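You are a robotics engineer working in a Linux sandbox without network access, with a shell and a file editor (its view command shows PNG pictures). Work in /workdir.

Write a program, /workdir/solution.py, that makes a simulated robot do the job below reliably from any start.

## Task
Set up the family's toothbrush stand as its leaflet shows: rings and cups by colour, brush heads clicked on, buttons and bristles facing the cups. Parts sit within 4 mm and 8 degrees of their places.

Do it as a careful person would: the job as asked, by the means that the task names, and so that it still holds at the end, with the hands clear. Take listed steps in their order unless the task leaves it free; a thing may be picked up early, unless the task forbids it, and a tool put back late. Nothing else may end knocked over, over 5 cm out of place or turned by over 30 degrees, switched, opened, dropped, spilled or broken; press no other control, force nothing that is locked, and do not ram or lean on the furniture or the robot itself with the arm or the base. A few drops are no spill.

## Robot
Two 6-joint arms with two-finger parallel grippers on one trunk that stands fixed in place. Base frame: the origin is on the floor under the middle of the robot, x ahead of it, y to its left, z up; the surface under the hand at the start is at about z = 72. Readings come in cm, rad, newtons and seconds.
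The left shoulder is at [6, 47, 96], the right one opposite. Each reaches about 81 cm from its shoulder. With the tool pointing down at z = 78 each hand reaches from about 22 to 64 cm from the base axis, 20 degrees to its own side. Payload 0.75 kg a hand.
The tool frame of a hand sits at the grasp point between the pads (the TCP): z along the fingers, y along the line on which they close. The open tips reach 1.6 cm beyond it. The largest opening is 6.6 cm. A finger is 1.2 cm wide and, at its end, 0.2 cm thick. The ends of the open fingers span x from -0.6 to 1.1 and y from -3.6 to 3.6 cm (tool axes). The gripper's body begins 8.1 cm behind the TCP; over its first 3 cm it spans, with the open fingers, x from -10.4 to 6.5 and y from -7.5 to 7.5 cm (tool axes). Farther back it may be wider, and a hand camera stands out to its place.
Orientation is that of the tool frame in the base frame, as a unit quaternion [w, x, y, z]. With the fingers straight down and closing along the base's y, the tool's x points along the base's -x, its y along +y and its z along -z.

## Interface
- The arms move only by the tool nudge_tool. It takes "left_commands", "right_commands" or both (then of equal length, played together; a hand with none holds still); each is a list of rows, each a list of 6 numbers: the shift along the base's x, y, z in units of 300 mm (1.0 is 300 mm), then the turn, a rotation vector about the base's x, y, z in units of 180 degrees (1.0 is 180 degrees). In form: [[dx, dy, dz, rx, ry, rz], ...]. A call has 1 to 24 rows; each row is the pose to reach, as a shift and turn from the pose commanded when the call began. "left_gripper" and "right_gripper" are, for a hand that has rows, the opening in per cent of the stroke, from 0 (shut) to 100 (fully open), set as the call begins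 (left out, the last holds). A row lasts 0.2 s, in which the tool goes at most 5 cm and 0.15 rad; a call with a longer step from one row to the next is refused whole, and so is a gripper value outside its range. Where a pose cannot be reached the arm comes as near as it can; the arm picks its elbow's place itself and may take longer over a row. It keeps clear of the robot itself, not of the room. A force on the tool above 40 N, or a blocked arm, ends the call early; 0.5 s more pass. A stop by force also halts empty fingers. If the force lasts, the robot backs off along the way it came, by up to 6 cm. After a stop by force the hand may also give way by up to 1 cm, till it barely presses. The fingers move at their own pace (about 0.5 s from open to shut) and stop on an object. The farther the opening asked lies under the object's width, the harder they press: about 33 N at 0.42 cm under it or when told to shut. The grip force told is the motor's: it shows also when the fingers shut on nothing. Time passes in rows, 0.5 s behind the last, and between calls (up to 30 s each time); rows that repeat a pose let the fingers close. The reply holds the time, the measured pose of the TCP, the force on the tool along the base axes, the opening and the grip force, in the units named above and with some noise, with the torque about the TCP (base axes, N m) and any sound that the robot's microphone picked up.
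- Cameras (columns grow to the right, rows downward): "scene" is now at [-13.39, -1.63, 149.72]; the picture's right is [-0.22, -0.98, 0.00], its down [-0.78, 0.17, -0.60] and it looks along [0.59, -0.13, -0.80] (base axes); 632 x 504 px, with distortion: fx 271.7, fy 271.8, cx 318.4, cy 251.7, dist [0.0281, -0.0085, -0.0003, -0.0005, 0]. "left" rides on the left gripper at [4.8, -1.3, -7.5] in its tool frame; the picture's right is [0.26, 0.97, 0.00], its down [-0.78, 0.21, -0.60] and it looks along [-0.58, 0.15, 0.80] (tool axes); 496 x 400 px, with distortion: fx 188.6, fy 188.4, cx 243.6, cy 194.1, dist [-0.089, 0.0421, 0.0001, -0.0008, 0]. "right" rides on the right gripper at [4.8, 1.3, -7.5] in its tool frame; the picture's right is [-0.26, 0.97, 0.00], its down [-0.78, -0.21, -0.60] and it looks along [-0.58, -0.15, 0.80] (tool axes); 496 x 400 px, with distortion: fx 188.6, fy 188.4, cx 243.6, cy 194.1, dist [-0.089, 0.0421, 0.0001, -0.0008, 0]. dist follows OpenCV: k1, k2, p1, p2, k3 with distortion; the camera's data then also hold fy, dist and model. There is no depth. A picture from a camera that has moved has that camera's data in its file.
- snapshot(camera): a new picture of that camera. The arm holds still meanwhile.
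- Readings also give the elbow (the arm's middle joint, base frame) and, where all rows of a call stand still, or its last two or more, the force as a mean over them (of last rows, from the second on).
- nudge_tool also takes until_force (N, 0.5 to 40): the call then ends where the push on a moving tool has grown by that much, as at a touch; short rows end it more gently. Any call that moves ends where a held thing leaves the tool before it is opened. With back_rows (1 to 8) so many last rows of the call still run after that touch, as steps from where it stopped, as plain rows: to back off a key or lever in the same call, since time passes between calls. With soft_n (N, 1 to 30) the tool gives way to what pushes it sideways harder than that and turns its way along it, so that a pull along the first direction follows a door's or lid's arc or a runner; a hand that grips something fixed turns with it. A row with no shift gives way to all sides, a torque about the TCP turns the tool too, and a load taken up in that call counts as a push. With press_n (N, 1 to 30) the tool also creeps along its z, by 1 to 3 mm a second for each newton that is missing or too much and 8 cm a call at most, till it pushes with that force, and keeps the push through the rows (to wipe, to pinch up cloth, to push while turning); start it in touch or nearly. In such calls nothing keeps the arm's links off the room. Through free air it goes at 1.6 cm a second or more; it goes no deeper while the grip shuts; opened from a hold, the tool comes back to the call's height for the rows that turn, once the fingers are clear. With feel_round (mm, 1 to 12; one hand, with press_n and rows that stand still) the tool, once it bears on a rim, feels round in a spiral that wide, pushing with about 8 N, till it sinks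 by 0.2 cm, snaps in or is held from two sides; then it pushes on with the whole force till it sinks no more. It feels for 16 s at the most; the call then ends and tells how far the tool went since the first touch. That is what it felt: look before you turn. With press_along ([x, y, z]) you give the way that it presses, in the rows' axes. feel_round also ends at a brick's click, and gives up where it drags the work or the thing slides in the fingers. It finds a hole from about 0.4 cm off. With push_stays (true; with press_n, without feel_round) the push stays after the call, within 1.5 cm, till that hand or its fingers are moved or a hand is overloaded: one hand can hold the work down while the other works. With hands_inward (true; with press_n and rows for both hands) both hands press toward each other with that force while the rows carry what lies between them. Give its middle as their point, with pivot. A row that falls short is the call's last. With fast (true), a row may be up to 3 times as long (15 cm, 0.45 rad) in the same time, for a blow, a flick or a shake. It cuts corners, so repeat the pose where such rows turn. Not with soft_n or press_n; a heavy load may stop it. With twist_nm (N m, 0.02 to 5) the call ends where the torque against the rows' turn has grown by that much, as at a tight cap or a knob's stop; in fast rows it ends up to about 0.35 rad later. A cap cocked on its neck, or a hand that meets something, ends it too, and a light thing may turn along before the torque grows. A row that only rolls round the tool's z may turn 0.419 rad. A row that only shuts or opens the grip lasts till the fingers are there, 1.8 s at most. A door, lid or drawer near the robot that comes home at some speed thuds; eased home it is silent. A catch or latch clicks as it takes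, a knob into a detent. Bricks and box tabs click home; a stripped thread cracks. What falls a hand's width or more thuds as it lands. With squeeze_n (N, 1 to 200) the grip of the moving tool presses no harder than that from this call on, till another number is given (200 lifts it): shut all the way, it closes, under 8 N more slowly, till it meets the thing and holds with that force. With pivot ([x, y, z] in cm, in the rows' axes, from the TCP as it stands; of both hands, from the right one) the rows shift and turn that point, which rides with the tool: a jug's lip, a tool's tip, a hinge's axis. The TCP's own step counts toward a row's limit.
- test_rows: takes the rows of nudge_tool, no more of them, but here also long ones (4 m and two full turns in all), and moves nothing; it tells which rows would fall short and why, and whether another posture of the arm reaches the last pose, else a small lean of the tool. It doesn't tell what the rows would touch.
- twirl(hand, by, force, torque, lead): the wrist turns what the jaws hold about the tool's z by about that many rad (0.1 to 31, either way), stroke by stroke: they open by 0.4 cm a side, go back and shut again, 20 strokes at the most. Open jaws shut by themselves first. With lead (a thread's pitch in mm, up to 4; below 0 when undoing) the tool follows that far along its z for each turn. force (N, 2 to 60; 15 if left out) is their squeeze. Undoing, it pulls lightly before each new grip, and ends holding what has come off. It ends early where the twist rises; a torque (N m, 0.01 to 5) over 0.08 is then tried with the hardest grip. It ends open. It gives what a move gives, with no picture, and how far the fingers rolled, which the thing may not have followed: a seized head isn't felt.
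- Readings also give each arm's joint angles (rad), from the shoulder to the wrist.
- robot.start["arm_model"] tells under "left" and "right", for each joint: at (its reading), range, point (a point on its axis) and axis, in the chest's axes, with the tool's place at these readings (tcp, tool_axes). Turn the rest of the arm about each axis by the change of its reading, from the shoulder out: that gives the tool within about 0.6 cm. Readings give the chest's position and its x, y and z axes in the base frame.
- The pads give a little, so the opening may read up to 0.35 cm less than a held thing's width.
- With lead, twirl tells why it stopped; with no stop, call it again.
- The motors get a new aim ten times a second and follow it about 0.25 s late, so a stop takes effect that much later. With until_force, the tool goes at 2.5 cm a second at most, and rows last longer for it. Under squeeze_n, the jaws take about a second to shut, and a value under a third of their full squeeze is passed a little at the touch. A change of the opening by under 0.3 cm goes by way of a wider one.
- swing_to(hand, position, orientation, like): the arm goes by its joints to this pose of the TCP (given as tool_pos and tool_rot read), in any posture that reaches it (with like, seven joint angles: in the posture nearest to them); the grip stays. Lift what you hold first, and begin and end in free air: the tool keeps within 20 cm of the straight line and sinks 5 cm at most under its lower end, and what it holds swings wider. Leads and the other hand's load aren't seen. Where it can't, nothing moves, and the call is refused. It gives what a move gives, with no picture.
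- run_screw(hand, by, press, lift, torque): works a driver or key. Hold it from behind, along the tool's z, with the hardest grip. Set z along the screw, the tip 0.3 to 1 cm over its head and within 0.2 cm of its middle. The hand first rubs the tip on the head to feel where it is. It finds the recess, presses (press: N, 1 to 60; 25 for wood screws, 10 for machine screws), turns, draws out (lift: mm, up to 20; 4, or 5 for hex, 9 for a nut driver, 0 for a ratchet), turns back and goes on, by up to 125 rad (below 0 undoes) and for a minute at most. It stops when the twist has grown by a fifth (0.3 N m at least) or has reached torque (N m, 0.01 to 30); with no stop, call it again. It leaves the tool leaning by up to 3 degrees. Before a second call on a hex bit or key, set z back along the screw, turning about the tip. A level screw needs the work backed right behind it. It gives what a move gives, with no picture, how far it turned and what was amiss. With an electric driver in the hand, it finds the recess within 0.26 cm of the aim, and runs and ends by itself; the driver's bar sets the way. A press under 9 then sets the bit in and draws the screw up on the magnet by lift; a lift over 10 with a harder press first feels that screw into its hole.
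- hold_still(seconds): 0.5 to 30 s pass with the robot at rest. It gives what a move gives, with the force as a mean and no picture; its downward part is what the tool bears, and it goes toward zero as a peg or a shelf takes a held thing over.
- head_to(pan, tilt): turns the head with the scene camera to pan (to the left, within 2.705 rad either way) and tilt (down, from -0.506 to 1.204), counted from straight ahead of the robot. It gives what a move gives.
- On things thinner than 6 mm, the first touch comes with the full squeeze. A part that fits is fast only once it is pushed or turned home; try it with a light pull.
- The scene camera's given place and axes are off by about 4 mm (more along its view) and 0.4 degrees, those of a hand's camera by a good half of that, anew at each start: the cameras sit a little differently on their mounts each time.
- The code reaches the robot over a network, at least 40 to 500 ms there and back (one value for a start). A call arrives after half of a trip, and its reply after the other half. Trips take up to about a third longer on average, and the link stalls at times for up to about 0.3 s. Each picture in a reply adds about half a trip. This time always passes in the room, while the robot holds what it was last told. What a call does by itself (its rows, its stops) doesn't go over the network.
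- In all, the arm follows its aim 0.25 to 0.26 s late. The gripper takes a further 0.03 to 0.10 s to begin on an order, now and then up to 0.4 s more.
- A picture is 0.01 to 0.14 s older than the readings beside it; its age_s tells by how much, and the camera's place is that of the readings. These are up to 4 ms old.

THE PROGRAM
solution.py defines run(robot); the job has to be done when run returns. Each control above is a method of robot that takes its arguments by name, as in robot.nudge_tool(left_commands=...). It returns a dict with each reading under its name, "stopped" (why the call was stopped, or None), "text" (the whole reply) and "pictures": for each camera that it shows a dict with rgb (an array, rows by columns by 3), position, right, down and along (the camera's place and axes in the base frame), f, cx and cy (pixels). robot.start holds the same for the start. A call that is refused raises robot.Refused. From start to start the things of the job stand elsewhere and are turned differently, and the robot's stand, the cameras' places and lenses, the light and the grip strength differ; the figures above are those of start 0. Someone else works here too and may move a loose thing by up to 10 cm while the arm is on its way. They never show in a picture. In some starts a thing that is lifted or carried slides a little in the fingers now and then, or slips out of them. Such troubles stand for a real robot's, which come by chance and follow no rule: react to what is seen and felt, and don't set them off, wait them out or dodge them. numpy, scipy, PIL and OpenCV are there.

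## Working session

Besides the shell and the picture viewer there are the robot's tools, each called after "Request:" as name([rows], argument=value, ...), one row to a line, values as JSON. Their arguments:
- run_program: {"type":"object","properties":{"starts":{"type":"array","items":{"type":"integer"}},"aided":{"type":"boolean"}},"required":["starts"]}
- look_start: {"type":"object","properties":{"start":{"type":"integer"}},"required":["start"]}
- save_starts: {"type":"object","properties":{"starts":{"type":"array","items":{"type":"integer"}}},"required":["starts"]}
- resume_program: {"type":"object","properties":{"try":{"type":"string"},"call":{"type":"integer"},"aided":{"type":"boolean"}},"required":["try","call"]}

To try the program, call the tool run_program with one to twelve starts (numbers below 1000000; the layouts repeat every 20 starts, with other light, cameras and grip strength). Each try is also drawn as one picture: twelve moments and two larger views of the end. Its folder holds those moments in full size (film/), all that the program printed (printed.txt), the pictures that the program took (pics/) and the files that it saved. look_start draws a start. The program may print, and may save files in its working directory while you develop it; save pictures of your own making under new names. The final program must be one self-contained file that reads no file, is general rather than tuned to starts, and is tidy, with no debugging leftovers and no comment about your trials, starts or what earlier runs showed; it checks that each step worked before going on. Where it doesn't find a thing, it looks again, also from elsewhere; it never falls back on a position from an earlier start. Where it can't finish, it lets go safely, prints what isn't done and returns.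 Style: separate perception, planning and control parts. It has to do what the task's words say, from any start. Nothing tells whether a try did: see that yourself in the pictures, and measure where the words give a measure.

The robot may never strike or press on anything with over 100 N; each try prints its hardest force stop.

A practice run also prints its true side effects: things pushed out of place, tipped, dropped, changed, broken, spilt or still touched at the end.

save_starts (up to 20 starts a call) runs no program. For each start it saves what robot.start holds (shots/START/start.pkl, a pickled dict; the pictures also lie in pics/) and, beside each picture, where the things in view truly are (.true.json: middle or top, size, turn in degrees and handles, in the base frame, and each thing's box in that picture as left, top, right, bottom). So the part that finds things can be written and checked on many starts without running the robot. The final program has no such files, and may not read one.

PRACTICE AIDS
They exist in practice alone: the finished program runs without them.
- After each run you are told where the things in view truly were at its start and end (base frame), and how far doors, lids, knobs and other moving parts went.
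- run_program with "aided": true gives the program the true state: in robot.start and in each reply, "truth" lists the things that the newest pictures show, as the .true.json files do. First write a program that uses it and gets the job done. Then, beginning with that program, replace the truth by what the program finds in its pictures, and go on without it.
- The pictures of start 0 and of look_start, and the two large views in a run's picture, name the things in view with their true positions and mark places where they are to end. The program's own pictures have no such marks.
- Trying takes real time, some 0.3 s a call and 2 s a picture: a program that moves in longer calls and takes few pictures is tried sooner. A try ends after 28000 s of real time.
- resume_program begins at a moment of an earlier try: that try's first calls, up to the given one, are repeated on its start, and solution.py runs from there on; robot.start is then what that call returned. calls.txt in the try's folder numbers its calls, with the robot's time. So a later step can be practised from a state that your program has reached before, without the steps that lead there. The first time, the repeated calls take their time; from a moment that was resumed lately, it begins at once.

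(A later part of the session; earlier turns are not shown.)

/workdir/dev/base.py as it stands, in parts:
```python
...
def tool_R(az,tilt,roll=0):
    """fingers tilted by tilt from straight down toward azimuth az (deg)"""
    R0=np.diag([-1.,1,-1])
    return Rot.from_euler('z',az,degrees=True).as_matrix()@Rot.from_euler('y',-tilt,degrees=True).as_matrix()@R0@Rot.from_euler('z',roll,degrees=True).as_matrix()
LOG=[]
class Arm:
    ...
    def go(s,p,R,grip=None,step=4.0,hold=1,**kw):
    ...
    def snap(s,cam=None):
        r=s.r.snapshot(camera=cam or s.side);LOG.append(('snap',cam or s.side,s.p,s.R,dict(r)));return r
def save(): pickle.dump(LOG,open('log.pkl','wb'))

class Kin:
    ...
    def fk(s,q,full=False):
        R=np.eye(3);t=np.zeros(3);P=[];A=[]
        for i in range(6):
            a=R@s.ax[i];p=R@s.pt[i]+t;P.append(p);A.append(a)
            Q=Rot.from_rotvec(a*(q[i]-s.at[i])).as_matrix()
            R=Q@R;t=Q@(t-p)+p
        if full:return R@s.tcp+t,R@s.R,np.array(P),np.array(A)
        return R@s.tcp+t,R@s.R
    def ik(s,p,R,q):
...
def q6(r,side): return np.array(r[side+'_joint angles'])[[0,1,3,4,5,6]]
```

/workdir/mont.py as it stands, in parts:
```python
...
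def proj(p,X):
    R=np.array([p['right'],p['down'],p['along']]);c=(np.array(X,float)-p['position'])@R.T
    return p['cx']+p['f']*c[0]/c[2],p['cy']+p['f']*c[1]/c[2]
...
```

Request:
run_program(starts=[0,5,6,8], aided=true)

```text
start 0: the program ran to its end; ended at 119 s after 93 calls; force stops 0; side effects: none; picture: runs/004_start0/film.png
truly, at the start (base frame, cm): toothbrush handle middle [57.5, 22.0, 80.1], turned -65.0 degrees; blue name ring middle [27.2, -0.8, 73.0], turned -31.0 degrees; blue rinsing cup middle [42.8, -25.4, 76.8], turned -102.0 degrees; toothbrush handle middle [57.5, -20.5, 80.1], turned -130.0 degrees; pink name ring middle [25.7, 8.6, 72.4], turned 111.0 degrees; pink rinsing cup middle [29.2, 19.7, 76.8], turned -80.0 degrees; toothbrush handle middle [52.0, 27.2, 80.1], turned -105.0 degrees; green name ring middle [26.7, -6.8, 72.4], turned 157.0 degrees; green rinsing cup middle [38.7, 24.5, 76.8], turned 154.0 degrees; toothbrush handle middle [52.0, -25.2, 80.1], turned -35.0 degrees; yellow name ring middle [33.9, 3.0, 73.3], turned 28.0 degrees; yellow rinsing cup middle [32.3, -13.6, 76.8], turned 99.0 degrees; orange toothpaste tube middle [39.5, -17.1, 79.2], turned -4.0 degrees; brush head middle [38.3, 11.6, 76.7], turned -120.0 degrees; brush head middle [38.3, 4.4, 76.7], turned -70.0 degrees; brush head middle [38.4, -2.7, 76.7], turned -40.0 degrees
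truly, at the end (base frame, cm): toothbrush handle middle [57.5, 22.0, 80.1], turned -65.0 degrees; blue name ring middle [27.2, -0.8, 73.0], turned -31.0 degrees; blue rinsing cup middle [42.8, -25.4, 76.8], turned -102.0 degrees; toothbrush handle middle [57.5, -20.5, 80.1], turned -130.0 degrees; pink name ring middle [25.7, 8.6, 72.4], turned 111.0 degrees; pink rinsing cup middle [29.2, 19.7, 76.8], turned -80.0 degrees; toothbrush handle middle [52.0, 27.2, 80.1], turned -105.0 degrees; green name ring middle [26.7, -6.8, 72.4], turned 157.0 degrees; green rinsing cup middle [38.7, 24.5, 76.8], turned 154.0 degrees; toothbrush handle middle [52.0, -25.2, 80.1], turned -35.0 degrees; yellow name ring middle [33.9, 3.0, 73.3], turned 28.0 degrees; yellow rinsing cup middle [32.3, -13.6, 76.8], turned 99.0 degrees; orange toothpaste tube middle [39.5, -17.1, 79.2], turned -4.0 degrees; brush head middle [38.3, 11.6, 76.7], turned -120.0 degrees; brush head middle [38.3, 4.4, 76.7], turned -70.0 degrees; brush head middle [38.4, -2.7, 76.7], turned -40.0 degrees
offset [0. 0. 0.]

start 5: the program ran to its end; ended at 99 s after 93 calls; force stops 0; side effects: none; picture: runs/004_start5/film.png
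truly, at the start (base frame, cm): toothbrush handle middle [62.5, 12.0, 80.1], turned -65.0 degrees; blue name ring middle [31.6, -12.7, 72.4], turned 71.0 degrees; blue rinsing cup middle [54.0, -46.9, 75.9], turned -64.0 degrees; toothbrush handle middle [62.5, -30.5, 80.1], turned -130.0 degrees; pink name ring middle [33.6, 2.9, 73.3], turned -159.0 degrees; pink rinsing cup middle [35.3, 13.4, 76.8], turned 124.0 degrees; toothbrush handle middle [57.0, 17.2, 80.1], turned -105.0 degrees; green name ring middle [39.0, -16.1, 73.3], turned -104.0 degrees; green rinsing cup middle [46.5, 15.5, 76.8], turned -90.0 degrees; toothbrush handle middle [57.0, -35.2, 80.1], turned -35.0 degrees; yellow name ring middle [30.9, -3.5, 72.4], turned -123.0 degrees; yellow rinsing cup middle [34.7, -24.1, 76.8], turned -10.0 degrees; orange toothpaste tube middle [48.9, -30.8, 79.2], turned 107.0 degrees; brush head middle [43.3, 1.6, 76.7], turned -120.0 degrees; brush head middle [43.3, -5.6, 76.7], turned -70.0 degrees; brush head middle [43.4, -12.7, 76.7], turned -40.0 degrees
truly, at the end (base frame, cm): toothbrush handle middle [62.5, 12.0, 80.1], turned -65.0 degrees; blue name ring middle [31.6, -12.7, 72.4], turned 71.0 degrees; blue rinsing cup middle [54.0, -46.9, 75.9], turned -64.0 degrees; toothbrush handle middle [62.5, -30.5, 80.1], turned -130.0 degrees; pink name ring middle [33.6, 2.9, 73.3], turned -159.0 degrees; pink rinsing cup middle [35.3, 13.4, 76.8], turned 124.0 degrees; toothbrush handle middle [57.0, 17.2, 80.1], turned -105.0 degrees; green name ring middle [39.0, -16.1, 73.3], turned -104.0 degrees; green rinsing cup middle [46.5, 15.5, 76.8], turned -90.0 degrees; toothbrush handle middle [57.0, -35.2, 80.1], turned -35.0 degrees; yellow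 name ring middle [30.9, -3.5, 72.4], turned -123.0 degrees; yellow rinsing cup middle [34.7, -24.1, 76.8], turned -10.0 degrees; orange toothpaste tube middle [48.9, -30.8, 79.2], turned 107.0 degrees; brush head middle [43.3, 1.6, 76.7], turned -120.0 degrees; brush head middle [43.3, -5.6, 76.7], turned -70.0 degrees; brush head middle [43.4, -12.7, 76.7], turned -40.0 degrees
offset [  5. -10.   0.]

start 6: the program ran to its end; ended at 109 s after 93 calls; force stops 0; side effects: none; picture: runs/004_start6/film.png
truly, at the start (base frame, cm): toothbrush handle middle [57.5, 32.0, 80.1], turned -65.0 degrees; blue name ring middle [26.4, 5.2, 72.4], turned 82.0 degrees; blue rinsing cup middle [47.4, -25.3, 75.9], turned 143.0 degrees; toothbrush handle middle [57.5, -10.5, 80.1], turned -130.0 degrees; pink name ring middle [26.6, 16.2, 72.4], turned -123.0 degrees; pink rinsing cup middle [32.3, 30.6, 76.8], turned 66.0 degrees; toothbrush handle middle [52.0, 37.2, 80.1], turned -105.0 degrees; green name ring middle [33.1, 1.8, 73.3], turned -134.0 degrees; green rinsing cup middle [44.7, 33.6, 76.8], turned 28.0 degrees; toothbrush handle middle [52.0, -15.2, 80.1], turned -35.0 degrees; yellow name ring middle [34.3, 14.2, 73.3], turned -3.0 degrees; yellow rinsing cup middle [30.6, -5.0, 76.8], turned 17.0 degrees; orange toothpaste tube middle [43.2, -6.0, 79.2], turned 92.0 degrees; brush head middle [38.3, 21.6, 76.7], turned -120.0 degrees; brush head middle [38.3, 14.4, 76.7], turned -70.0 degrees; brush head middle [38.4, 7.3, 76.7], turned -40.0 degrees
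truly, at the end (base frame, cm): toothbrush handle middle [57.5, 32.0, 80.1], turned -65.0 degrees; blue name ring middle [26.4, 5.2, 72.4], turned 82.0 degrees; blue rinsing cup middle [47.4, -25.3, 75.9], turned 143.0 degrees; toothbrush handle middle [57.5, -10.5, 80.1], turned -130.0 degrees; pink name ring middle [26.6, 16.2, 72.4], turned -123.0 degrees; pink rinsing cup middle [32.3, 30.6, 76.8], turned 66.0 degrees; toothbrush handle middle [52.0, 37.2, 80.1], turned -105.0 degrees; green name ring middle [33.1, 1.8, 73.3], turned -134.0 degrees; green rinsing cup middle [44.7, 33.6, 76.8], turned 28.0 degrees; toothbrush handle middle [52.0, -15.2, 80.1], turned -35.0 degrees; yellow name ring middle [34.3, 14.2, 73.3], turned -3.0 degrees; yellow rinsing cup middle [30.6, -5.0, 76.8], turned 17.0 degrees; orange toothpaste tube middle [43.2, -6.0, 79.2], turned 92.0 degrees; brush head middle [38.3, 21.6, 76.7], turned -120.0 degrees; brush head middle [38.3, 14.4, 76.7], turned -70.0 degrees; brush head middle [38.4, 7.3, 76.7], turned -40.0 degrees
offset [ 0. 10.  0.]

start 8: the program ran to its end; ended at 131 s after 93 calls; force stops 0; side effects: none; picture: runs/004_start8/film.png
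truly, at the start (base frame, cm): toothbrush handle middle [62.5, 27.0, 80.1], turned -65.0 degrees; blue name ring middle [32.3, -0.9, 73.0], turned 22.0 degrees; blue rinsing cup middle [52.8, -30.8, 75.9], turned 5.0 degrees; toothbrush handle middle [62.5, -15.5, 80.1], turned -130.0 degrees; pink name ring middle [32.1, 13.7, 72.9], turned -98.0 degrees; pink rinsing cup middle [34.6, 22.4, 76.8], turned -7.0 degrees; toothbrush handle middle [57.0, 32.2, 80.1], turned -105.0 degrees; green name ring middle [36.5, -3.0, 73.3], turned -90.0 degrees; green rinsing cup middle [43.7, 26.8, 76.8], turned -42.0 degrees; toothbrush handle middle [57.0, -20.2, 80.1], turned -35.0 degrees; yellow name ring middle [39.4, 7.7, 73.3], turned -110.0 degrees; yellow rinsing cup middle [38.0, -11.5, 76.8], turned -90.0 degrees; orange toothpaste tube middle [45.2, -9.7, 79.2], turned -61.0 degrees; brush head middle [43.3, 16.6, 76.7], turned -120.0 degrees; brush head middle [43.3, 9.4, 76.7], turned -70.0 degrees; brush head middle [43.4, 2.3, 76.7], turned -40.0 degrees
truly, at the end (base frame, cm): toothbrush handle middle [62.5, 27.0, 80.1], turned -65.0 degrees; blue name ring middle [32.3, -0.9, 73.0], turned 22.0 degrees; blue rinsing cup middle [52.8, -30.8, 75.9], turned 5.0 degrees; toothbrush handle middle [62.5, -15.5, 80.1], turned -130.0 degrees; pink name ring middle [32.1, 13.7, 72.9], turned -98.0 degrees; pink rinsing cup middle [34.6, 22.4, 76.8], turned -7.0 degrees; toothbrush handle middle [57.0, 32.2, 80.1], turned -105.0 degrees; green name ring middle [36.5, -3.0, 73.3], turned -90.0 degrees; green rinsing cup middle [43.7, 26.8, 76.8], turned -42.0 degrees; toothbrush handle middle [57.0, -20.2, 80.1], turned -35.0 degrees; yellow name ring middle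 [39.4, 7.7, 73.3], turned -110.0 degrees; yellow rinsing cup middle [38.0, -11.5, 76.8], turned -90.0 degrees; orange toothpaste tube middle [45.2, -9.7, 79.2], turned -61.0 degrees; brush head middle [43.3, 16.6, 76.7], turned -120.0 degrees; brush head middle [43.3, 9.4, 76.7], turned -70.0 degrees; brush head middle [43.4, 2.3, 76.7], turned -40.0 degrees
offset [5. 5. 0.]
```

```bash
ls /workdir/runs
```

```text
002_start1
003_start0
004_start0
004_start5
004_start6
004_start8
```

```bash
cd /workdir; for d in runs/004_*; do ls -l --time-style=full-iso $d/log.pkl $d/solution.py $d/pics/000_left.png | cut -c24-; done; cat > dev/mo.py <<'E'
import cv2,numpy as np,sys
def montage(ims,out,cols=3,scale=1,labels=None):
    T=[]
    for i,im in enumerate(ims):
        im=np.ascontiguousarray(im)
        if scale!=1: im=cv2.resize(im,None,fx=scale,fy=scale,interpolation=cv2.INTER_CUBIC)
        if labels: cv2.putText(im,str(labels[i]),(4,16),0,.55,(0,0,255),2)
        T.append(im)
    h=max(t.shape[0] for t in T);w=max(t.shape[1] for t in T)
    T=[np.pad(t,((0,h-t.shape[0]),(0,w-t.shape[1]),(0,0))) for t in T]
    while len(T)%cols:T.append(T[0]*0)
    cv2.imwrite(out,np.vstack([np.hstack(T[i:i+cols]) for i in range(0,len(T),cols)]))
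E
python3 - <<'E'
import sys;sys.path.insert(0,'/workdir/dev')
from base import *;from mo import *
L=pickle.load(open('/workdir/runs/004_start0/log.pkl','rb'))
S=[r['pictures'][s] for k,s,p,R,r in L if k=='snap' and s!='scene']
idx=[0,3,6,9,12,15,24,30,36]
montage([S[i]['rgb'][::-1,::-1,::-1] for i in idx],'/workdir/pics/a.png',3,1,idx)
E
```

```text
t 29652242 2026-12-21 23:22:11.608104196 +0000 runs/004_start0/log.pkl
t   259012 1970-01-01 00:00:00.000000000 +0000 runs/004_start0/pics/000_left.png
t     4183 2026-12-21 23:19:10.715265537 +0000 runs/004_start0/solution.py
t 29652244 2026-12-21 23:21:46.684103337 +0000 runs/004_start5/log.pkl
t   268294 1970-01-01 00:00:00.000000000 +0000 runs/004_start5/pics/000_left.png
t     4183 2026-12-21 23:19:05.296960519 +0000 runs/004_start5/solution.py
t 29652160 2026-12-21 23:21:55.196103630 +0000 runs/004_start6/log.pkl
t   267248 1970-01-01 00:00:00.000000000 +0000 runs/004_start6/pics/000_left.png
t     4183 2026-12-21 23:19:07.437270446 +0000 runs/004_start6/solution.py
t 29652198 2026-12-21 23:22:22.892104585 +0000 runs/004_start8/log.pkl
t   258591 1970-01-01 00:00:00.000000000 +0000 runs/004_start8/pics/000_left.png
t     4183 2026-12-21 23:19:12.211846992 +0000 runs/004_start8/solution.py
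```

View /workdir/pics/a.png

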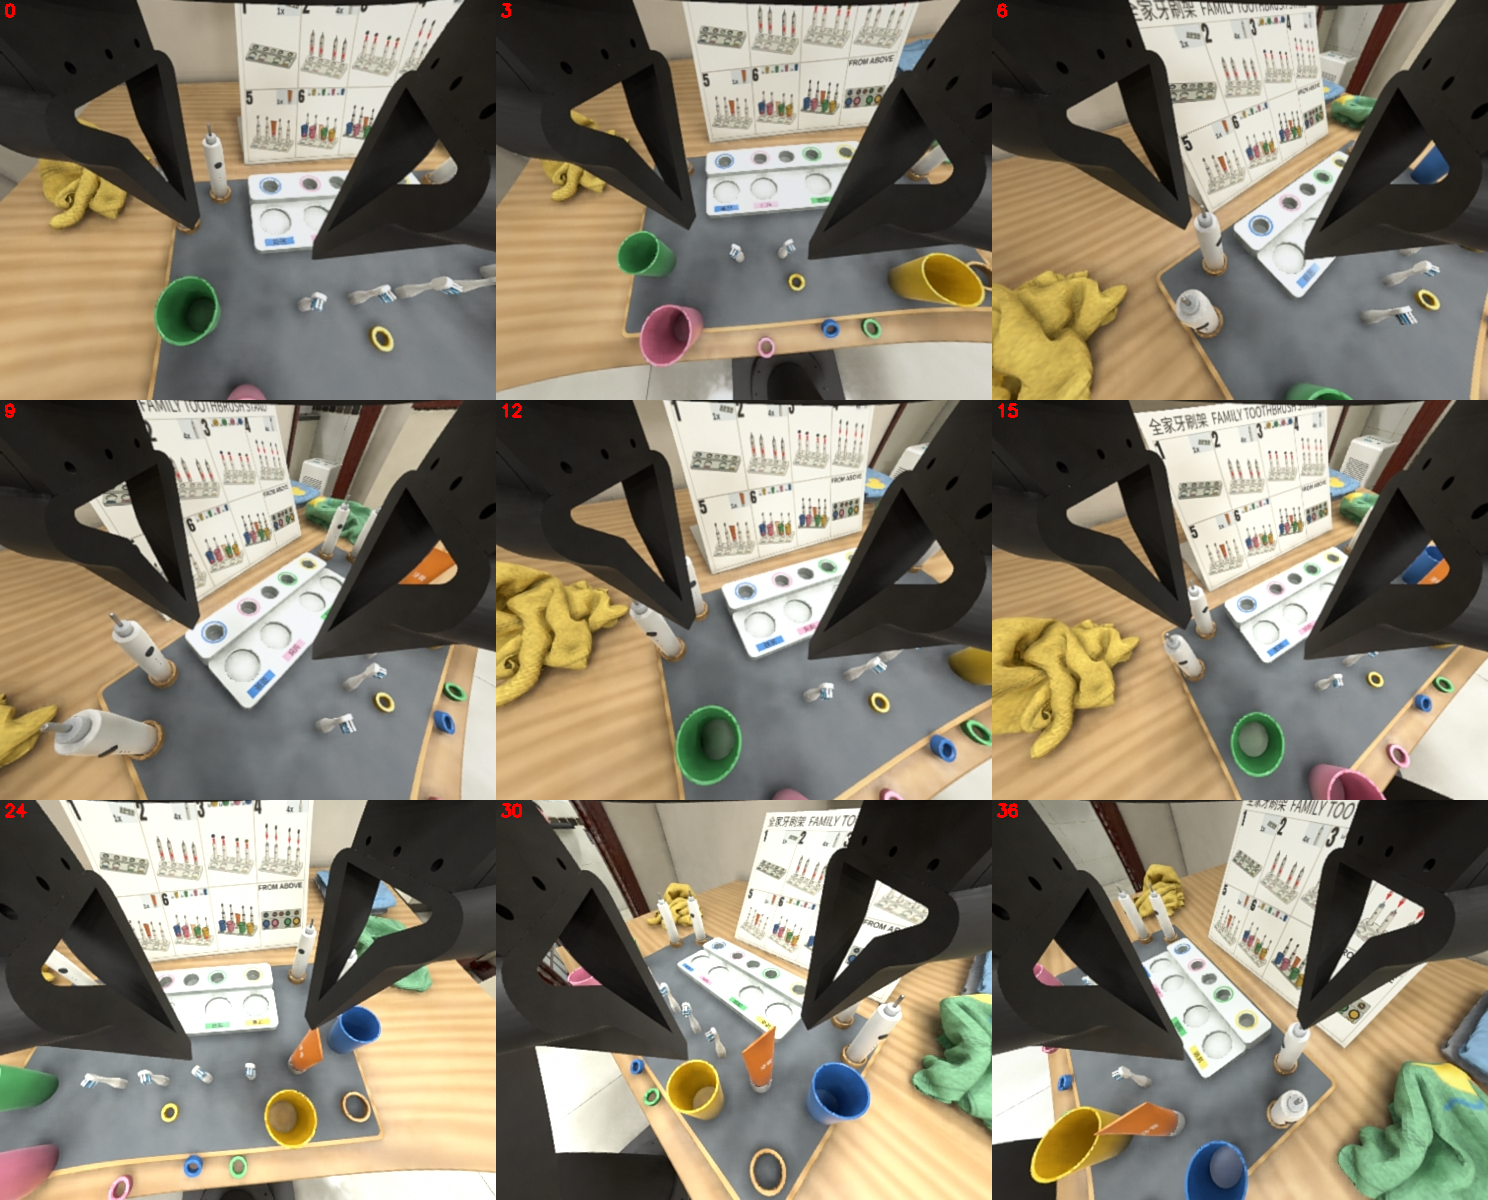

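```bash
cd /workdir; cat > dev/ba.py <<'E'
import sys;sys.path.insert(0,'/workdir/dev')
from base import *
import cv2
from scipy import sparse
from scipy.sparse.linalg import spsolve
np.set_printoptions(precision=3,suppress=True,linewidth=170)
def Kmat(p): return np.array([[p['f'],0,p['cx']],[0,p['fy'],p['cy']],[0,0,1.]])
def undist(p,uv): return cv2.undistortPointsIter(np.array(uv,np.float64).reshape(-1,1,2),Kmat(p),np.array(p['dist'],float),None,None,(3,30,1e-9)).reshape(-1,2)
def camR(p): return Rot.from_matrix(np.array([p['right'],p['down'],p['along']]).T).as_matrix()
def project(p,R,t,X):
    c=(np.atleast_2d(X)-t)@R;x=c[:,0]/c[:,2];y=c[:,1]/c[:,2];k1,k2,p1,p2,k3=p['dist'];r2=x*x+y*y;d=1+k1*r2+k2*r2*r2
    return np.c_[p['cx']+p['f']*(x*d+2*p1*x*y+p2*(r2+2*x*x)),p['cy']+p['fy']*(y*d+p1*(r2+2*y*y)+2*p2*x*y)]
def load(path):
    L=pickle.load(open(path,'rb'));V=[];last=None
    for k,s,p,R,r in L:
        if k=='start':st=r;off=p;last=r
        if k=='go':prev=last;last=r
        if k=='snap':
            pic=r['pictures'][s];V.append(dict(side=s,pic=pic,R=camR(pic),t=np.array(pic['position']),read=last,prev=prev,cmd=(p,R)))
    return st,off,V
def skew(v):
    v=np.atleast_2d(v);S=np.zeros((len(v),3,3));S[:,0,1]=-v[:,2];S[:,0,2]=v[:,1];S[:,1,0]=v[:,2];S[:,1,2]=-v[:,0];S[:,2,0]=-v[:,1];S[:,2,1]=v[:,0];return S
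def tri(V,obs):
    A=np.zeros((3,3));b=np.zeros(3)
    for i,xy in obs:
        d=V[i]['R']@np.r_[xy,1];d/=np.linalg.norm(d);M=np.eye(3)-np.outer(d,d);A+=M;b+=M@V[i]['t']
    return np.linalg.solve(A+1e-9*np.eye(3),b),np.linalg.eigvalsh(A)[0]
def run_ba(V):
    sift=cv2.SIFT_create(contrastThreshold=0.012,enable_precise_upscale=True)
    masks={}
    for s in('left','right'):
        st=np.array([v['pic']['rgb'].max(2) for v in V if v['side']==s])
        if len(st):masks[s]=cv2.erode((np.percentile(st,70,axis=0)>85).astype(np.uint8),np.ones((9,9)))*255
    for v in V:
        g=cv2.cvtColor(v['pic']['rgb'],cv2.COLOR_RGB2GRAY)
        k,d=sift.detectAndCompute(g,masks.get(v['side']))
        d=np.sqrt(d/d.sum(1,keepdims=True))
        v['xy']=undist(v['pic'],[x.pt for x in k]);v['d']=d;v['sz']=np.array([x.size for x in k])
    par={}
    def find(a):
        while par.setdefault(a,a)!=a: a=par[a]
        return a
    for i in range(len(V)):
        for j in range(i):
            a,b=V[i],V[j];S=a['d']@b['d'].T
            m=S.argmax(1);srt=np.sort(S,1)[:,-2:];ok=(np.sqrt(2-2*np.minimum(srt[:,1],1))<0.75*np.sqrt(2-2*np.minimum(srt[:,0],1)))&(S.argmax(0)[m]==np.arange(len(m)))
            ii=np.where(ok)[0];jj=m[ok]
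            da=np.c_[a['xy'][ii],np.ones(len(ii))]@a['R'].T;db=np.c_[b['xy'][jj],np.ones(len(ii))]@b['R'].T
            n=np.cross(b['t']-a['t'],da);n/=np.linalg.norm(n,axis=1)[:,None]
            ok=np.abs((n*db).sum(1))/np.linalg.norm(db,axis=1)<0.25
            ii=ii[ok];jj=jj[ok]
            if len(ii)<20:continue
            E,inl=cv2.findEssentialMat(a['xy'][ii],b['xy'][jj],np.eye(3),cv2.RANSAC,.999,0.8/188)
            if inl is None or inl.sum()<18:continue
            for x,y in zip(ii[inl[:,0]>0],jj[inl[:,0]>0]):par[find((i,x))]=find((j,y))
    tr={}
    for a in list(par):tr.setdefault(find(a),[]).append(a)
    X=[];O=[]
    for t in tr.values():
        if len(t)<3 or len({i for i,_ in t})<len(t):continue
        x,w=tri(V,[(i,V[i]['xy'][k]) for i,k in t])
        if w<0.01 or any(((x-V[i]['t'])@V[i]['R'])[2]<5 for i,_ in t):continue
        for i,k in t:O.append((i,len(X),*V[i]['xy'][k],V[i]['sz'][k]))
        X.append(x)
    X=np.array(X);O=np.array(O);ci=O[:,0].astype(int);pi=O[:,1].astype(int);xy=O[:,2:4];wz=1/np.maximum(1,O[:,4]/4)
    R=np.array([v['R'] for v in V]);t=np.array([v['t'] for v in V]);R0=R.copy();t0=t.copy();n=len(V)
    for it in range(30):
        c=np.einsum('nji,nj->ni',R[ci],X[pi]-t[ci]);e=(c[:,:2]/c[:,2:]-xy)*188;en=np.linalg.norm(e,axis=1)
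        sc=max(0.5,10*0.7**it);w=wz/np.sqrt(1+(en*wz/sc)**2)*(c[:,2]>2)/0.4
        D=np.zeros((len(c),2,3));D[:,0,0]=D[:,1,1]=1/c[:,2];D[:,:,2]=-c[:,:2]/c[:,2:]**2;D=D@R[ci].transpose(0,2,1)*188*w[:,None,None]
        J=np.concatenate([-D,D@skew(X[pi]-t[ci]),D],2)
        cols=np.c_[ci[:,None]*6+np.arange(6),6*n+pi[:,None]*3+np.arange(3)]
        Js=sparse.csr_matrix((J.ravel(),(np.repeat(np.arange(2*len(c)),9),np.repeat(cols,2,0).ravel())),shape=(2*len(c),6*n+3*len(X)))
        pw=np.r_[np.tile([1/1.5]*3+[1/.08]*3,n),np.zeros(3*len(X))]
        pe=np.r_[np.c_[t-t0,Rot.from_matrix(R@R0.transpose(0,2,1)).as_rotvec()].ravel(),np.zeros(3*len(X))]
        H=Js.T@Js+sparse.diags(pw**2+1e-2);g=Js.T@(e*w[:,None]).ravel()+pw**2*pe
        d=-spsolve(H.tocsc(),g);dc=d[:6*n].reshape(n,6);t+=dc[:,:3];R=Rot.from_rotvec(dc[:,3:]).as_matrix()@R;X+=d[6*n:].reshape(-1,3)
    print('pts',len(X),'obs',len(O),'med',np.median(en),'inl',(en<1).mean(),np.bincount(ci[en<1],minlength=n))
    for v,r,tt,k in zip(V,R,t,np.bincount(ci[en<1],minlength=n)):v['Rb']=r;v['tb']=tt;v['n']=k;del v['d']
    good=np.array([np.median(en[pi==k])<.7 for k in range(len(X))])
    return X[good]
if __name__=='__main__':
    for p in sys.argv[1:]:
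        st,off,V=load(p+'/log.pkl');X=run_ba(V)
        pickle.dump((st,off,V,X),open(p+'/ba.pkl','wb'))
E
time python3 dev/ba.py runs/004_start0 runs/004_start5 runs/004_start6 runs/004_start8; python3 - <<'E'
import sys;sys.path.insert(0,'/workdir/dev')
from ba import *
st,off,V,X=pickle.load(open('/workdir/runs/004_start0/ba.pkl','rb'))
for v in V:
    print(v['side'],v['n'],v['tb']-v['t'],np.degrees(Rot.from_matrix(v['Rb']@v['R'].T).as_rotvec()))
E
```

```text
pts 1704 obs 11046 med 0.24784442088367603 inl 0.8580481622306717 [109 188 180  90 153 233 127 231 170 181 201 173 249 287 180 221 309 240 251 291 224 122 189 261 137 194 211 268 199 227 231 184 339 185 256 172 219 234 209 324 216 118
 119 264 312]
pts 1468 obs 10285 med 0.25172181254307563 inl 0.8488089450656295 [128 194 212 120 157 162 235 256 183 226 212 111 152 173 234 251 202 291 229 212 202 311 165 148 175 188 153 256 221 131 219 156 154 256 213 172 161 159 165 195 146 200
 200 216 228]
pts 1744 obs 12575 med 0.24459718221334892 inl 0.8613121272365806 [117 246 238 140 189 183 129 233 167 155 219 183 259 287 219 223 283 224 179 277 217 146 204 142 289 312 325 194 301 325 275 377 151 320 362 231 137 298 311 390 164 228
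 374 332 276]
pts 1581 obs 10631 med 0.24693174996277464 inl 0.8670868215595898 [124 200 190 102 184 246 124 250 191 202 219 181 285 300 204 250 295 241 241 298 243 131 200 128 189 252 241 147 208 211 208 268 112 247 210 156 103 221 232 293 105 168
 262 175 181]
scene 109 [ 0.085 -0.617 -0.531] [ 0.457 -0.147  0.261]
left 188 [-0.09  -0.044  0.021] [-1.841 -0.171  1.905]
left 180 [-0.051 -0.027  0.061] [-1.79  -0.165  1.8  ]
left 90 [-0.039  0.176 -0.113] [-1.966 -0.327  1.606]
left 153 [ 0.081 -0.02   0.238] [-1.785  0.191  1.641]
left 233 [-0.183  0.054 -0.084] [-1.98  -0.176  2.121]
left 127 [-0.049  0.044 -0.068] [-1.922 -0.007  1.857]
left 231 [-0.09   0.216 -0.078] [-1.949 -0.317  1.752]
left 170 [-0.078 -0.072  0.025] [-1.947  0.157  1.933]
left 181 [-0.138  0.049 -0.073] [-1.94  -0.1    2.032]
left 201 [-0.048  0.146 -0.029] [-1.957 -0.125  1.811]
left 173 [ 0.05  -0.014  0.173] [-1.794  0.179  1.714]
left 249 [-0.105 -0.103  0.081] [-1.944  0.027  1.996]
left 287 [-0.11   0.031  0.008] [-1.91  -0.148  1.867]
left 180 [-0.126 -0.069 -0.002] [-1.817 -0.216  2.021]
left 221 [-0.11   0.122 -0.062] [-1.973 -0.21   1.833]
left 309 [-0.132  0.12  -0.031] [-1.895 -0.249  1.733]
left 240 [-0.071  0.114 -0.048] [-1.969 -0.144  1.821]
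left 251 [-0.127 -0.008 -0.012] [-1.998  0.058  1.965]
left 291 [-0.069  0.074  0.027] [-1.899 -0.189  1.751]
left 224 [-0.137 -0.012 -0.013] [-1.839 -0.088  1.881]
left 122 [-0.089 -0.19   0.117] [-1.743 -0.08   2.009]
left 189 [-0.204 -0.068 -0.016] [-1.909 -0.211  2.032]
right 261 [ 0.083 -0.016 -0.009] [ 1.842  0.07  -2.551]
right 137 [0.169 0.169 0.123] [ 1.572  0.095 -2.899]
right 194 [0.121 0.072 0.031] [ 1.709  0.376 -2.573]
right 211 [ 0.012  0.041 -0.085] [ 1.628  0.482 -2.359]
right 268 [ 0.053 -0.    -0.013] [ 1.708 -0.035 -2.887]
right 199 [0.11  0.03  0.072] [ 1.905  0.472 -3.041]
right 227 [ 0.063 -0.011 -0.072] [ 1.695  0.321 -2.205]
right 231 [0.081 0.122 0.012] [ 1.564  0.161 -2.863]
right 184 [-0.027 -0.005 -0.033] [ 1.758  0.338 -2.998]
right 339 [0.023 0.018 0.003] [ 1.802  0.215 -2.459]
right 185 [ 0.11  -0.11   0.031] [ 1.872  0.158 -2.612]
right 256 [-0.009  0.066 -0.02 ] [ 1.728  0.331 -2.873]
right 172 [ 0.125 -0.193  0.032] [ 1.897 -0.047 -2.491]
right 219 [ 0.087  0.042 -0.017] [ 1.625  0.4   -2.725]
right 234 [ 0.081 -0.129 -0.006] [ 1.819 -0.057 -2.367]
right 209 [ 0.076  0.095 -0.019] [ 1.669  0.213 -2.584]
right 324 [ 0.074 -0.012  0.002] [ 1.904  0.194 -2.55 ]
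right 216 [ 0.076 -0.128 -0.015] [ 1.682 -0.074 -2.384]
right 118 [ 0.054 -0.094 -0.019] [ 1.655  0.332 -2.9  ]
right 119 [0.254 0.051 0.314] [ 1.748  0.696 -2.781]
right 264 [0.116 0.056 0.096] [ 2.049  0.023 -2.88 ]
right 312 [0.056 0.029 0.034] [ 1.825  0.151 -2.672]
real	8m3.755s
user	10m14.292s
sys	0m16.360s
```

```bash
cd /workdir; cat > dev/fit1.py <<'E'
import sys;sys.path.insert(0,'/workdir/dev')
from ba import *
from scipy.optimize import least_squares
for n in (0,5,6,8):
  st,off,V,X=pickle.load(open(f'/workdir/runs/004_start{n}/ba.pkl','rb'))
  print('start',n,'scene',V[0]['tb']-V[0]['t'],np.degrees(Rot.from_matrix(V[0]['Rb']@V[0]['R'].T).as_rotvec()))
  for side in('left','right'):
    W=[v for v in V if v['side']==side];k=Kin(st['arm_model'][side])
    dp=np.array([v['tb']-v['t'] for v in W]);dr=np.array([Rot.from_matrix(v['Rb']@v['R'].T).as_rotvec() for v in W])
    print(side,'mean',dp.mean(0),np.degrees(dr.mean(0)),'sd',dp.std(0),np.degrees(dr.std(0)))
    rows=[];y=[]
    for v,a,b in zip(W,dp,dr):
        p,R,P,A=k.fk(q6(v['read'],side),True);c=v['t']
        Jq=np.vstack([np.cross(A,c-P).T,A.T])
        Jm=np.block([[R,np.zeros((3,3))],[np.zeros((3,3)),R]])
        Jg=np.block([[np.eye(3),-skew(c-[45,0,90])[0]],[np.zeros((3,3)),np.eye(3)]])
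        Jw=np.block([[np.eye(3),np.zeros((3,3))],[np.zeros((3,3)),np.eye(3)]])
        Jt=np.block([[np.eye(3),-skew(c-p)[0]],[np.zeros((3,3)),np.eye(3)]])
        rows.append(dict(q=Jq,m=Jm,g=Jg,w=Jw,t=Jt));y.append(np.r_[a,b])
    wt=np.tile([1/.03]*3+[1/.001]*3,len(W));y=np.concatenate(y)
    pr=dict(q=[.05]*6,m=[.2]*3+[.004]*3,g=[.5]*3+[.01]*3,w=[.5]*3+[.1]*3,t=[.5]*3+[.1]*3)
    for mod in('qmg','wmg','tmg','qtmg'):
        J=np.vstack([np.hstack([r[m] for m in mod]) for r in rows]);ps=np.concatenate([pr[m] for m in mod])
        x=np.linalg.lstsq(np.vstack([J*wt[:,None],np.diag(1/ps)]),np.r_[y*wt,0*ps],rcond=None)[0]
        e=(y-J@x).reshape(-1,6)
        print('  ',mod,'res',e[:,:3].std(0),np.degrees(e[:,3:].std(0)),'x',x[:12])
E
python3 dev/fit1.py
```

```text
start 0 scene [ 0.085 -0.617 -0.531] [ 0.457 -0.147  0.261]
left mean [-0.087  0.024  0.005] [-1.899 -0.105  1.867] sd [0.064 0.097 0.084] [0.073 0.145 0.134]
   qmg res [0.032 0.024 0.033] [0.016 0.052 0.037] x [-0.009 -0.003  0.002  0.019 -0.017  0.014  0.161  0.051 -0.204 -0.001 -0.002 -0.   ]
   wmg res [0.027 0.025 0.043] [0.035 0.138 0.118] x [ 0.1   -0.037  0.022 -0.026 -0.003  0.017  0.158 -0.033 -0.125 -0.005 -0.    -0.005]
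   tmg res [0.03  0.03  0.041] [0.033 0.138 0.118] x [ 0.113 -0.133 -0.025 -0.031 -0.001  0.017  0.19   0.033 -0.207 -0.005 -0.    -0.006]
   qtmg res [0.029 0.025 0.03 ] [0.017 0.051 0.035] x [-0.01  -0.008  0.001  0.018 -0.011  0.015 -0.062 -0.097 -0.221 -0.009 -0.004 -0.   ]
right mean [0.081 0.004 0.02 ] [ 1.757  0.219 -2.666] sd [0.058 0.086 0.08 ] [0.12  0.197 0.228]
   qmg res [0.024 0.03  0.055] [0.03  0.075 0.033] x [-0.01   0.004 -0.001  0.034 -0.018  0.034  0.069  0.012 -0.156 -0.003  0.001  0.   ]
   wmg res [0.044 0.043 0.08 ] [0.095 0.173 0.222] x [ 0.167 -0.034  0.012  0.034  0.007 -0.029  0.069  0.167 -0.033  0.004  0.003  0.014]
   tmg res [0.043 0.045 0.067] [0.09  0.174 0.222] x [ 0.145  0.085 -0.048  0.043  0.01  -0.026  0.103  0.058 -0.079  0.004  0.003  0.017]
   qtmg res [0.024 0.03  0.054] [0.032 0.075 0.029] x [-0.009  0.007 -0.     0.033 -0.022  0.036  0.013 -0.173  0.136 -0.002  0.005  0.002]
start 5 scene [-1.722 -1.981 -2.528] [ 0.14  -2.165  2.063]
left mean [-0.427  0.106  0.012] [-1.37   0.349 -0.005] sd [0.172 0.182 0.107] [0.274 0.232 0.264]
   qmg res [0.032 0.026 0.035] [0.029 0.041 0.038] x [-0.025 -0.003  0.003  0.039  0.009 -0.054 -0.376  0.242  0.165 -0.     0.001  0.   ]
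   wmg res [0.031 0.041 0.056] [0.153 0.108 0.241] x [-0.047  0.077  0.205 -0.016  0.04  -0.002 -0.33   0.48   0.048 -0.006  0.001  0.045]
   tmg res [0.031 0.038 0.037] [0.153 0.11  0.241] x [-0.188  0.018  0.159 -0.024  0.039 -0.001 -0.303  0.456  0.153 -0.006  0.002  0.044]
   qtmg res [0.031 0.025 0.032] [0.031 0.039 0.034] x [-0.032 -0.005  0.003  0.036  0.012 -0.053 -0.559 -0.42   0.048 -0.007  0.003 -0.   ]
right mean [ 0.505 -0.016  0.104] [ 1.042  1.584 -4.264] sd [0.218 0.253 0.138] [0.672 0.306 0.404]
   qmg res [0.033 0.049 0.041] [0.04  0.058 0.041] x [-0.    -0.004 -0.017  0.043  0.061  0.089 -0.304  0.067  0.102 -0.001 -0.002  0.   ]
   wmg res [0.048 0.12  0.063] [0.326 0.104 0.346] x [-0.029 -0.185  0.564  0.01   0.081 -0.021 -0.576  0.41   0.485  0.019 -0.016  0.08 ]
   tmg res [0.049 0.114 0.099] [0.329 0.105 0.347] x [-0.326 -0.153  0.464  0.011  0.089 -0.026 -0.511  0.347  0.625  0.018 -0.016  0.078]
   qtmg res [0.031 0.047 0.044] [0.025 0.052 0.04 ] x [ 0.005 -0.008 -0.018  0.045  0.065  0.095  0.521 -0.479 -0.385  0.002 -0.005  0.009]
start 6 scene [ 1.063 -0.407  0.977] [-0.225  1.472  0.18 ]
left mean [-0.146 -0.054 -0.159] [-1.582 -1.457 -1.533] sd [0.133 0.161 0.212] [0.57  0.237 0.151]
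   qmg res [0.052 0.042 0.04 ] [0.052 0.081 0.064] x [ 0.009  0.012 -0.003 -0.009 -0.064 -0.026  0.134  0.036 -0.317  0.001  0.001  0.   ]
   wmg res [0.09  0.123 0.094] [0.417 0.169 0.146] x [-0.18  -0.187 -0.373 -0.036 -0.07   0.006  0.349  0.18  -0.25   0.002  0.015  0.033]
   tmg res [0.092 0.124 0.134] [0.419 0.166 0.148] x [ 0.077 -0.3   -0.399 -0.038 -0.07   0.004  0.311  0.201 -0.556  0.002  0.014  0.032]
   qtmg res [0.05  0.041 0.042] [0.045 0.079 0.068] x [ 0.007  0.015 -0.002 -0.011 -0.068 -0.028 -0.483  0.118  0.249  0.002  0.007  0.003]
right mean [0.097 0.072 0.115] [2.438 0.288 0.572] sd [0.134 0.065 0.172] [0.115 0.258 0.125]
   qmg res [0.037 0.05  0.045] [0.057 0.054 0.037] x [ 0.001  0.01  -0.002  0.016 -0.058 -0.013  0.059 -0.207  0.115  0.001  0.003  0.   ]
   wmg res [0.087 0.067 0.085] [0.104 0.222 0.129] x [-0.179  0.139 -0.003  0.055 -0.032  0.003  0.099 -0.288  0.286  0.004  0.007 -0.007]
   tmg res [0.086 0.066 0.111] [0.104 0.223 0.129] x [-0.066  0.331 -0.017  0.056 -0.024  0.004  0.054 -0.271  0.002  0.004  0.006 -0.007]
   qtmg res [0.029 0.045 0.043] [0.052 0.051 0.041] x [ 0.002  0.018 -0.002  0.015 -0.069 -0.016 -0.329 -0.317  0.554 -0.009  0.015 -0.004]
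start 8 scene [ 0.041 -0.532  1.606] [0.65  0.93  0.376]
left mean [-0.151 -0.126  0.102] [ 0.147 -1.463 -0.306] sd [0.104 0.115 0.148] [0.32  0.063 0.176]
   qmg res [0.038 0.036 0.037] [0.041 0.035 0.029] x [ 0.013  0.011 -0.006 -0.023 -0.048  0.008  0.149  0.021 -0.365  0.003  0.001 -0.   ]
   wmg res [0.064 0.098 0.049] [0.28  0.057 0.167] x [-0.209 -0.028 -0.309 -0.016 -0.06   0.002  0.203 -0.003 -0.114  0.007  0.005  0.002]
   tmg res [0.065 0.095 0.062] [0.282 0.053 0.166] x [ 0.02  -0.073 -0.301 -0.018 -0.063 -0.003  0.16  -0.004 -0.303  0.007  0.005 -0.001]
   qtmg res [0.038 0.033 0.04 ] [0.034 0.037 0.028] x [ 0.012  0.012 -0.005 -0.023 -0.051  0.012 -0.371  0.209  0.118  0.003  0.003 -0.005]
right mean [ 0.145  0.15  -0.171] [-1.227  0.63  -0.769] sd [0.054 0.077 0.072] [0.116 0.106 0.208]
   qmg res [0.026 0.024 0.027] [0.023 0.037 0.026] x [ 0.004 -0.001  0.008 -0.023  0.002  0.02   0.161  0.099  0.014  0.001  0.001  0.   ]
   wmg res [0.033 0.042 0.041] [0.051 0.087 0.199] x [ 0.061  0.047 -0.249 -0.021 -0.007  0.001  0.126  0.18  -0.215 -0.003  0.001  0.018]
   tmg res [0.03  0.042 0.033] [0.05  0.086 0.199] x [ 0.087 -0.026 -0.214 -0.025 -0.01   0.002  0.129  0.184 -0.172 -0.003  0.001  0.019]
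   qtmg res [0.026 0.024 0.028] [0.023 0.036 0.025] x [ 0.004  0.001  0.008 -0.023 -0.001  0.021  0.092  0.126  0.041 -0.004  0.003  0.   ]
```

```bash
cd /workdir; cat > dev/fit2.py <<'E'
import sys;sys.path.insert(0,'/workdir/dev')
from ba import *
def grav(k,q):
    p,R,P,A=k.fk(q,True)
    coms=[(1,(P[1]+P[2])/2*0.6+0.4*P[2],.8),(2,(P[2]+P[3])/2,.32),(3,(P[3]+P[4])/2,.41),(4,P[5],.11),(5,p-R[:,2]*8.5,.6)]
    return np.array([sum(np.cross(c-P[j],[0,0,-9.81*m])@A[j]/100 for l,c,m in coms if l>=j) for j in range(6)])
for mod in('qmg','qmgf','qmgb','qmgfb','qmgfbs'):
 print(mod)
 for n in (0,5,6,8):
  st,off,V,X=pickle.load(open(f'/workdir/runs/004_start{n}/ba.pkl','rb'))
  for side in('left','right'):
    W=[v for v in V if v['side']==side];k=Kin(st['arm_model'][side])
    rows=[];y=[]
    for v in W:
        q=q6(v['read'],side);qp=q6(v['prev'],side)
        p,R,P,A=k.fk(q,True);c=v['t']
        Jq=np.vstack([np.cross(A,c-P).T,A.T])
        Jm=np.block([[R,np.zeros((3,3))],[np.zeros((3,3)),R]])
        Jg=np.block([[np.eye(3),-skew(c-[45,0,90])[0],(c-[45,0,90])[:,None]],[np.zeros((3,3)),np.eye(3),np.zeros((3,1))]])
        g=grav(k,q)
        rows.append(dict(q=Jq,m=Jm,g=Jg,f=(Jq*g)[:,1:5],b=Jq*np.clip((q-qp)/.02,-1,1),s=(Jq*np.tanh(g/.03))[:,3:5]));y.append(np.r_[v['tb']-v['t'],Rot.from_matrix(v['Rb']@v['R'].T).as_rotvec()])
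    wt=np.tile([1/.03]*3+[1/.0007]*3,len(W));y=np.concatenate(y)
    pr=dict(q=[.05]*6,m=[.2]*3+[.004]*3,g=[.5]*3+[.01]*3+[.01],f=[.005]*4,b=[.005]*6,s=[.005]*2)
    J=np.vstack([np.hstack([r[m] for m in mod]) for r in rows]);ps=np.concatenate([pr[m] for m in mod])
    x=np.linalg.lstsq(np.vstack([J*wt[:,None],np.diag(1/ps)]),np.r_[y*wt,0*ps],rcond=None)[0]
    e=(y-J@x).reshape(-1,6)
    print('  ',n,side[0],'res %.3f %.3f'%(e[:,:3].std(),np.degrees(e[:,3:].std())),'x',(x[18:]*1000).round(1))
E
python3 dev/fit2.py
```

```text
qmg
   0 l res 0.030 0.037 x [-2.]
   0 r res 0.038 0.050 x [-2.6]
   5 l res 0.029 0.035 x [-4.8]
   5 r res 0.029 0.043 x [-9.]
   6 l res 0.041 0.066 x [5.5]
   6 r res 0.032 0.048 x [12.]
   8 l res 0.027 0.034 x [8.1]
   8 r res 0.024 0.029 x [3.3]
qmgf
   0 l res 0.029 0.038 x [-2.3  0.2 -2.3  0.2  0.5]
   0 r res 0.038 0.049 x [-2.8  0.3 -1.4  2.1  1.9]
   5 l res 0.030 0.033 x [-4.8  0.3  0.7 -0.  -1.2]
   5 r res 0.029 0.040 x [-8.9  0.3  0.   2.5  5. ]
   6 l res 0.042 0.062 x [ 4.4  0.3 -4.6 -4.7 -1.5]
   6 r res 0.031 0.048 x [12.  -0.2 -1.9  0.1  0.9]
   8 l res 0.027 0.032 x [ 8.1 -0.2  1.  -4.3 -3.8]
   8 r res 0.024 0.029 x [ 3.3 -0.1 -0.9  2.1  1.1]
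qmgb
   0 l res 0.030 0.036 x [-2.7  0.2  0.2  0.3  0.   0.1 -0. ]
   0 r res 0.038 0.049 x [-2.6  0.1 -0.2 -0.   0.   0.4 -0.1]
   5 l res 0.030 0.033 x [-4.2 -0.1  0.2  0.1 -0.1  0.2  0. ]
   5 r res 0.029 0.042 x [-9.3  0.2 -0.  -0.1  0.2 -0.2  0.1]
   6 l res 0.039 0.063 x [ 4.7  0.3  0.5  0.3  0.4 -0.4 -0. ]
   6 r res 0.031 0.046 x [12.1  0.1  0.1  0.  -0.2 -0.4  0.1]
   8 l res 0.026 0.033 x [ 9.1 -0.3 -0.   0.   0.2  0.2 -0.1]
   8 r res 0.023 0.030 x [ 2.5  0.1 -0.2  0.1  0.   0.2  0. ]
qmgfb
   0 l res 0.029 0.036 x [-3.3  0.1 -3.3  0.7  1.1  0.2  0.3  0.3  0.   0.3 -0. ]
   0 r res 0.038 0.048 x [-3.   0.4 -0.8  2.5  2.7  0.1 -0.3  0.   0.   0.4 -0.1]
   5 l res 0.030 0.033 x [-4.3  0.2  0.7 -0.9 -0.3 -0.1  0.1  0.1 -0.1  0.2  0. ]
   5 r res 0.029 0.039 x [-9.2  0.4 -0.2  5.3  4.6  0.2 -0.2 -0.1  0.3 -0.2  0.1]
   6 l res 0.040 0.060 x [ 3.8  0.2 -3.4 -1.  -4.   0.3  0.5  0.3  0.3 -0.4 -0.1]
   6 r res 0.031 0.046 x [12.3 -0.2 -1.1 -2.4  0.3  0.1  0.2 -0.  -0.2 -0.4  0.1]
   8 l res 0.026 0.032 x [ 9.1 -0.3  1.1 -3.5 -3.7 -0.3  0.   0.   0.1  0.2 -0.1]
   8 r res 0.023 0.029 x [ 2.4  0.  -1.2  3.3  1.5  0.1 -0.1  0.1  0.1  0.2  0. ]
qmgfbs
   0 l res 0.029 0.036 x [-3.3  0.1 -3.3  0.5  0.5  0.2  0.3  0.3  0.1  0.3 -0.   0.1  0.1]
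   0 r res 0.038 0.048 x [-2.9  0.4 -0.8  2.8  5.1  0.1 -0.3 -0.   0.   0.3 -0.1 -0.1 -0.3]
   5 l res 0.030 0.033 x [-4.3  0.1  1.  -1.3  0.7 -0.1  0.1  0.1 -0.1  0.1  0.   0.1 -0.2]
   5 r res 0.029 0.038 x [-9.1  0.5 -0.4  0.3  1.   0.2 -0.2 -0.1  0.5 -0.2  0.1  0.6  0.4]
   6 l res 0.040 0.060 x [ 3.9  0.2 -3.1 -0.2 -1.9  0.3  0.5  0.3  0.3 -0.4 -0.1 -0.2 -0.3]
   6 r res 0.031 0.046 x [12.3 -0.2 -1.5 -1.2 -1.1  0.1  0.2 -0.  -0.3 -0.4  0.2 -0.2  0.2]
   8 l res 0.026 0.030 x [ 9.  -0.3  1.2 -0.1 -0.8 -0.3  0.   0.1 -0.2  0.2 -0.1 -1.  -0.4]
   8 r res 0.024 0.028 x [ 2.2  0.1 -1.7  1.9 -1.2  0.1 -0.1  0.1  0.2  0.3  0.   0.4  0.3]
```

```bash
cd /workdir
cat dev/base.py > solution.py; cat >> solution.py <<'E'
def run(robot):
    A={s:Arm(robot,s) for s in('left','right')}
    K={s:Kin(robot.start['arm_model'][s]) for s in A}
    LOG.append(('start',None,np.zeros(3),None,dict(robot.start)))
    park={'left':[30,38,105],'right':[30,-38,105]}
    for s in A:A[s].go(park[s],tool_R(0,0))
    L=A['left'];R=A['right']
    def look(a,p,Rm,grip=None):
        r=a.go(p,Rm,hold=3,grip=grip)
        if r['stopped']:print('stopped',r['stopped'],p)
        a.snap()
    L.go([48,24,98],tool_R(-20,40))
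    look(L,[58,21.8,91],tool_R(-20,45));look(L,[60,21,90.5],tool_R(-20,45));look(L,[57.5,22,91],tool_R(10,45));look(L,[58.5,21,90.5],tool_R(-55,45))
    look(L,[59,22,92],tool_R(0,10))
    L.go([48,8,98],tool_R(0,30))
    look(L,[54,7,84],tool_R(0,20));look(L,[55,9,81],tool_R(-20,0));look(L,[56,2,82],tool_R(-20,20));look(L,[50,7,80],tool_R(-20,0))
    L.go([42,5,92],tool_R(0,20));L.go([33,4.4,88],tool_R(0,45))
    look(L,[35,4.4,78.5],tool_R(0,55));look(L,[38,4.4,84],tool_R(0,30));look(L,[35,3,77],tool_R(0,15));look(L,[28,-1,77],tool_R(0,25))
    L.go([30,10,100],tool_R(0,10));L.go(park['left'],tool_R(0,0))
    R.go([35,-10,100],tool_R(0,10))
    look(R,[37,-6,84],tool_R(0,40));look(R,[38,-10,84],tool_R(10,30));
    R.go([36,-12,95],tool_R(0,30));look(R,[39.5,-17,89.5],tool_R(-30,40));look(R,[39.5,-17,89.5],tool_R(70,40));look(R,[32,-19,90],tool_R(70,10))
    R.go([45,-10,97],tool_R(10,20));look(R,[54,-7,84],tool_R(0,20));look(R,[55,-3,82],tool_R(20,20))
    R.go([45,-10,100],tool_R(10,20))
    R.go([40,-14,100],tool_R(90,45))
    L.go([40,6,103],tool_R(0,0));R.snap();L.go([40,4,103],tool_R(-90,0));R.snap();L.go([40,4,103],tool_R(-90,0),grip=0,hold=4);R.snap();L.snap()
    L.go([40,4,103],tool_R(-90,0),grip=36,hold=4);L.snap()
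    R.go(park['right'],tool_R(0,0),grip=0);R.snap()
    L.go([54,6,95],tool_R(-35,40))
    k=K['left'];q0,_=k.ik(L.p,L.R,q6(L.last,'left'));rng=np.random.default_rng(0);q=q0.copy()
    db=np.array([8,18,28,22,15,25])*1e-3
    for i in range(120):
        if i%12==0: d=rng.choice([-1,1],6);step=rng.uniform(.15,.6,6)*db
        q=q+d*step-0.02*(q-q0)
        p,Rm=k.fk(q);r=L.go(p,Rm,hold=0 if i<60 else 2);LOG[-1]=('fine',)+LOG[-1][1:]
    for i in range(6):
        r=robot.hold_still(seconds=2);LOG.append(('fine','left',L.p,L.R,dict(r)))
    save()
E
```

```text
(no output)
```

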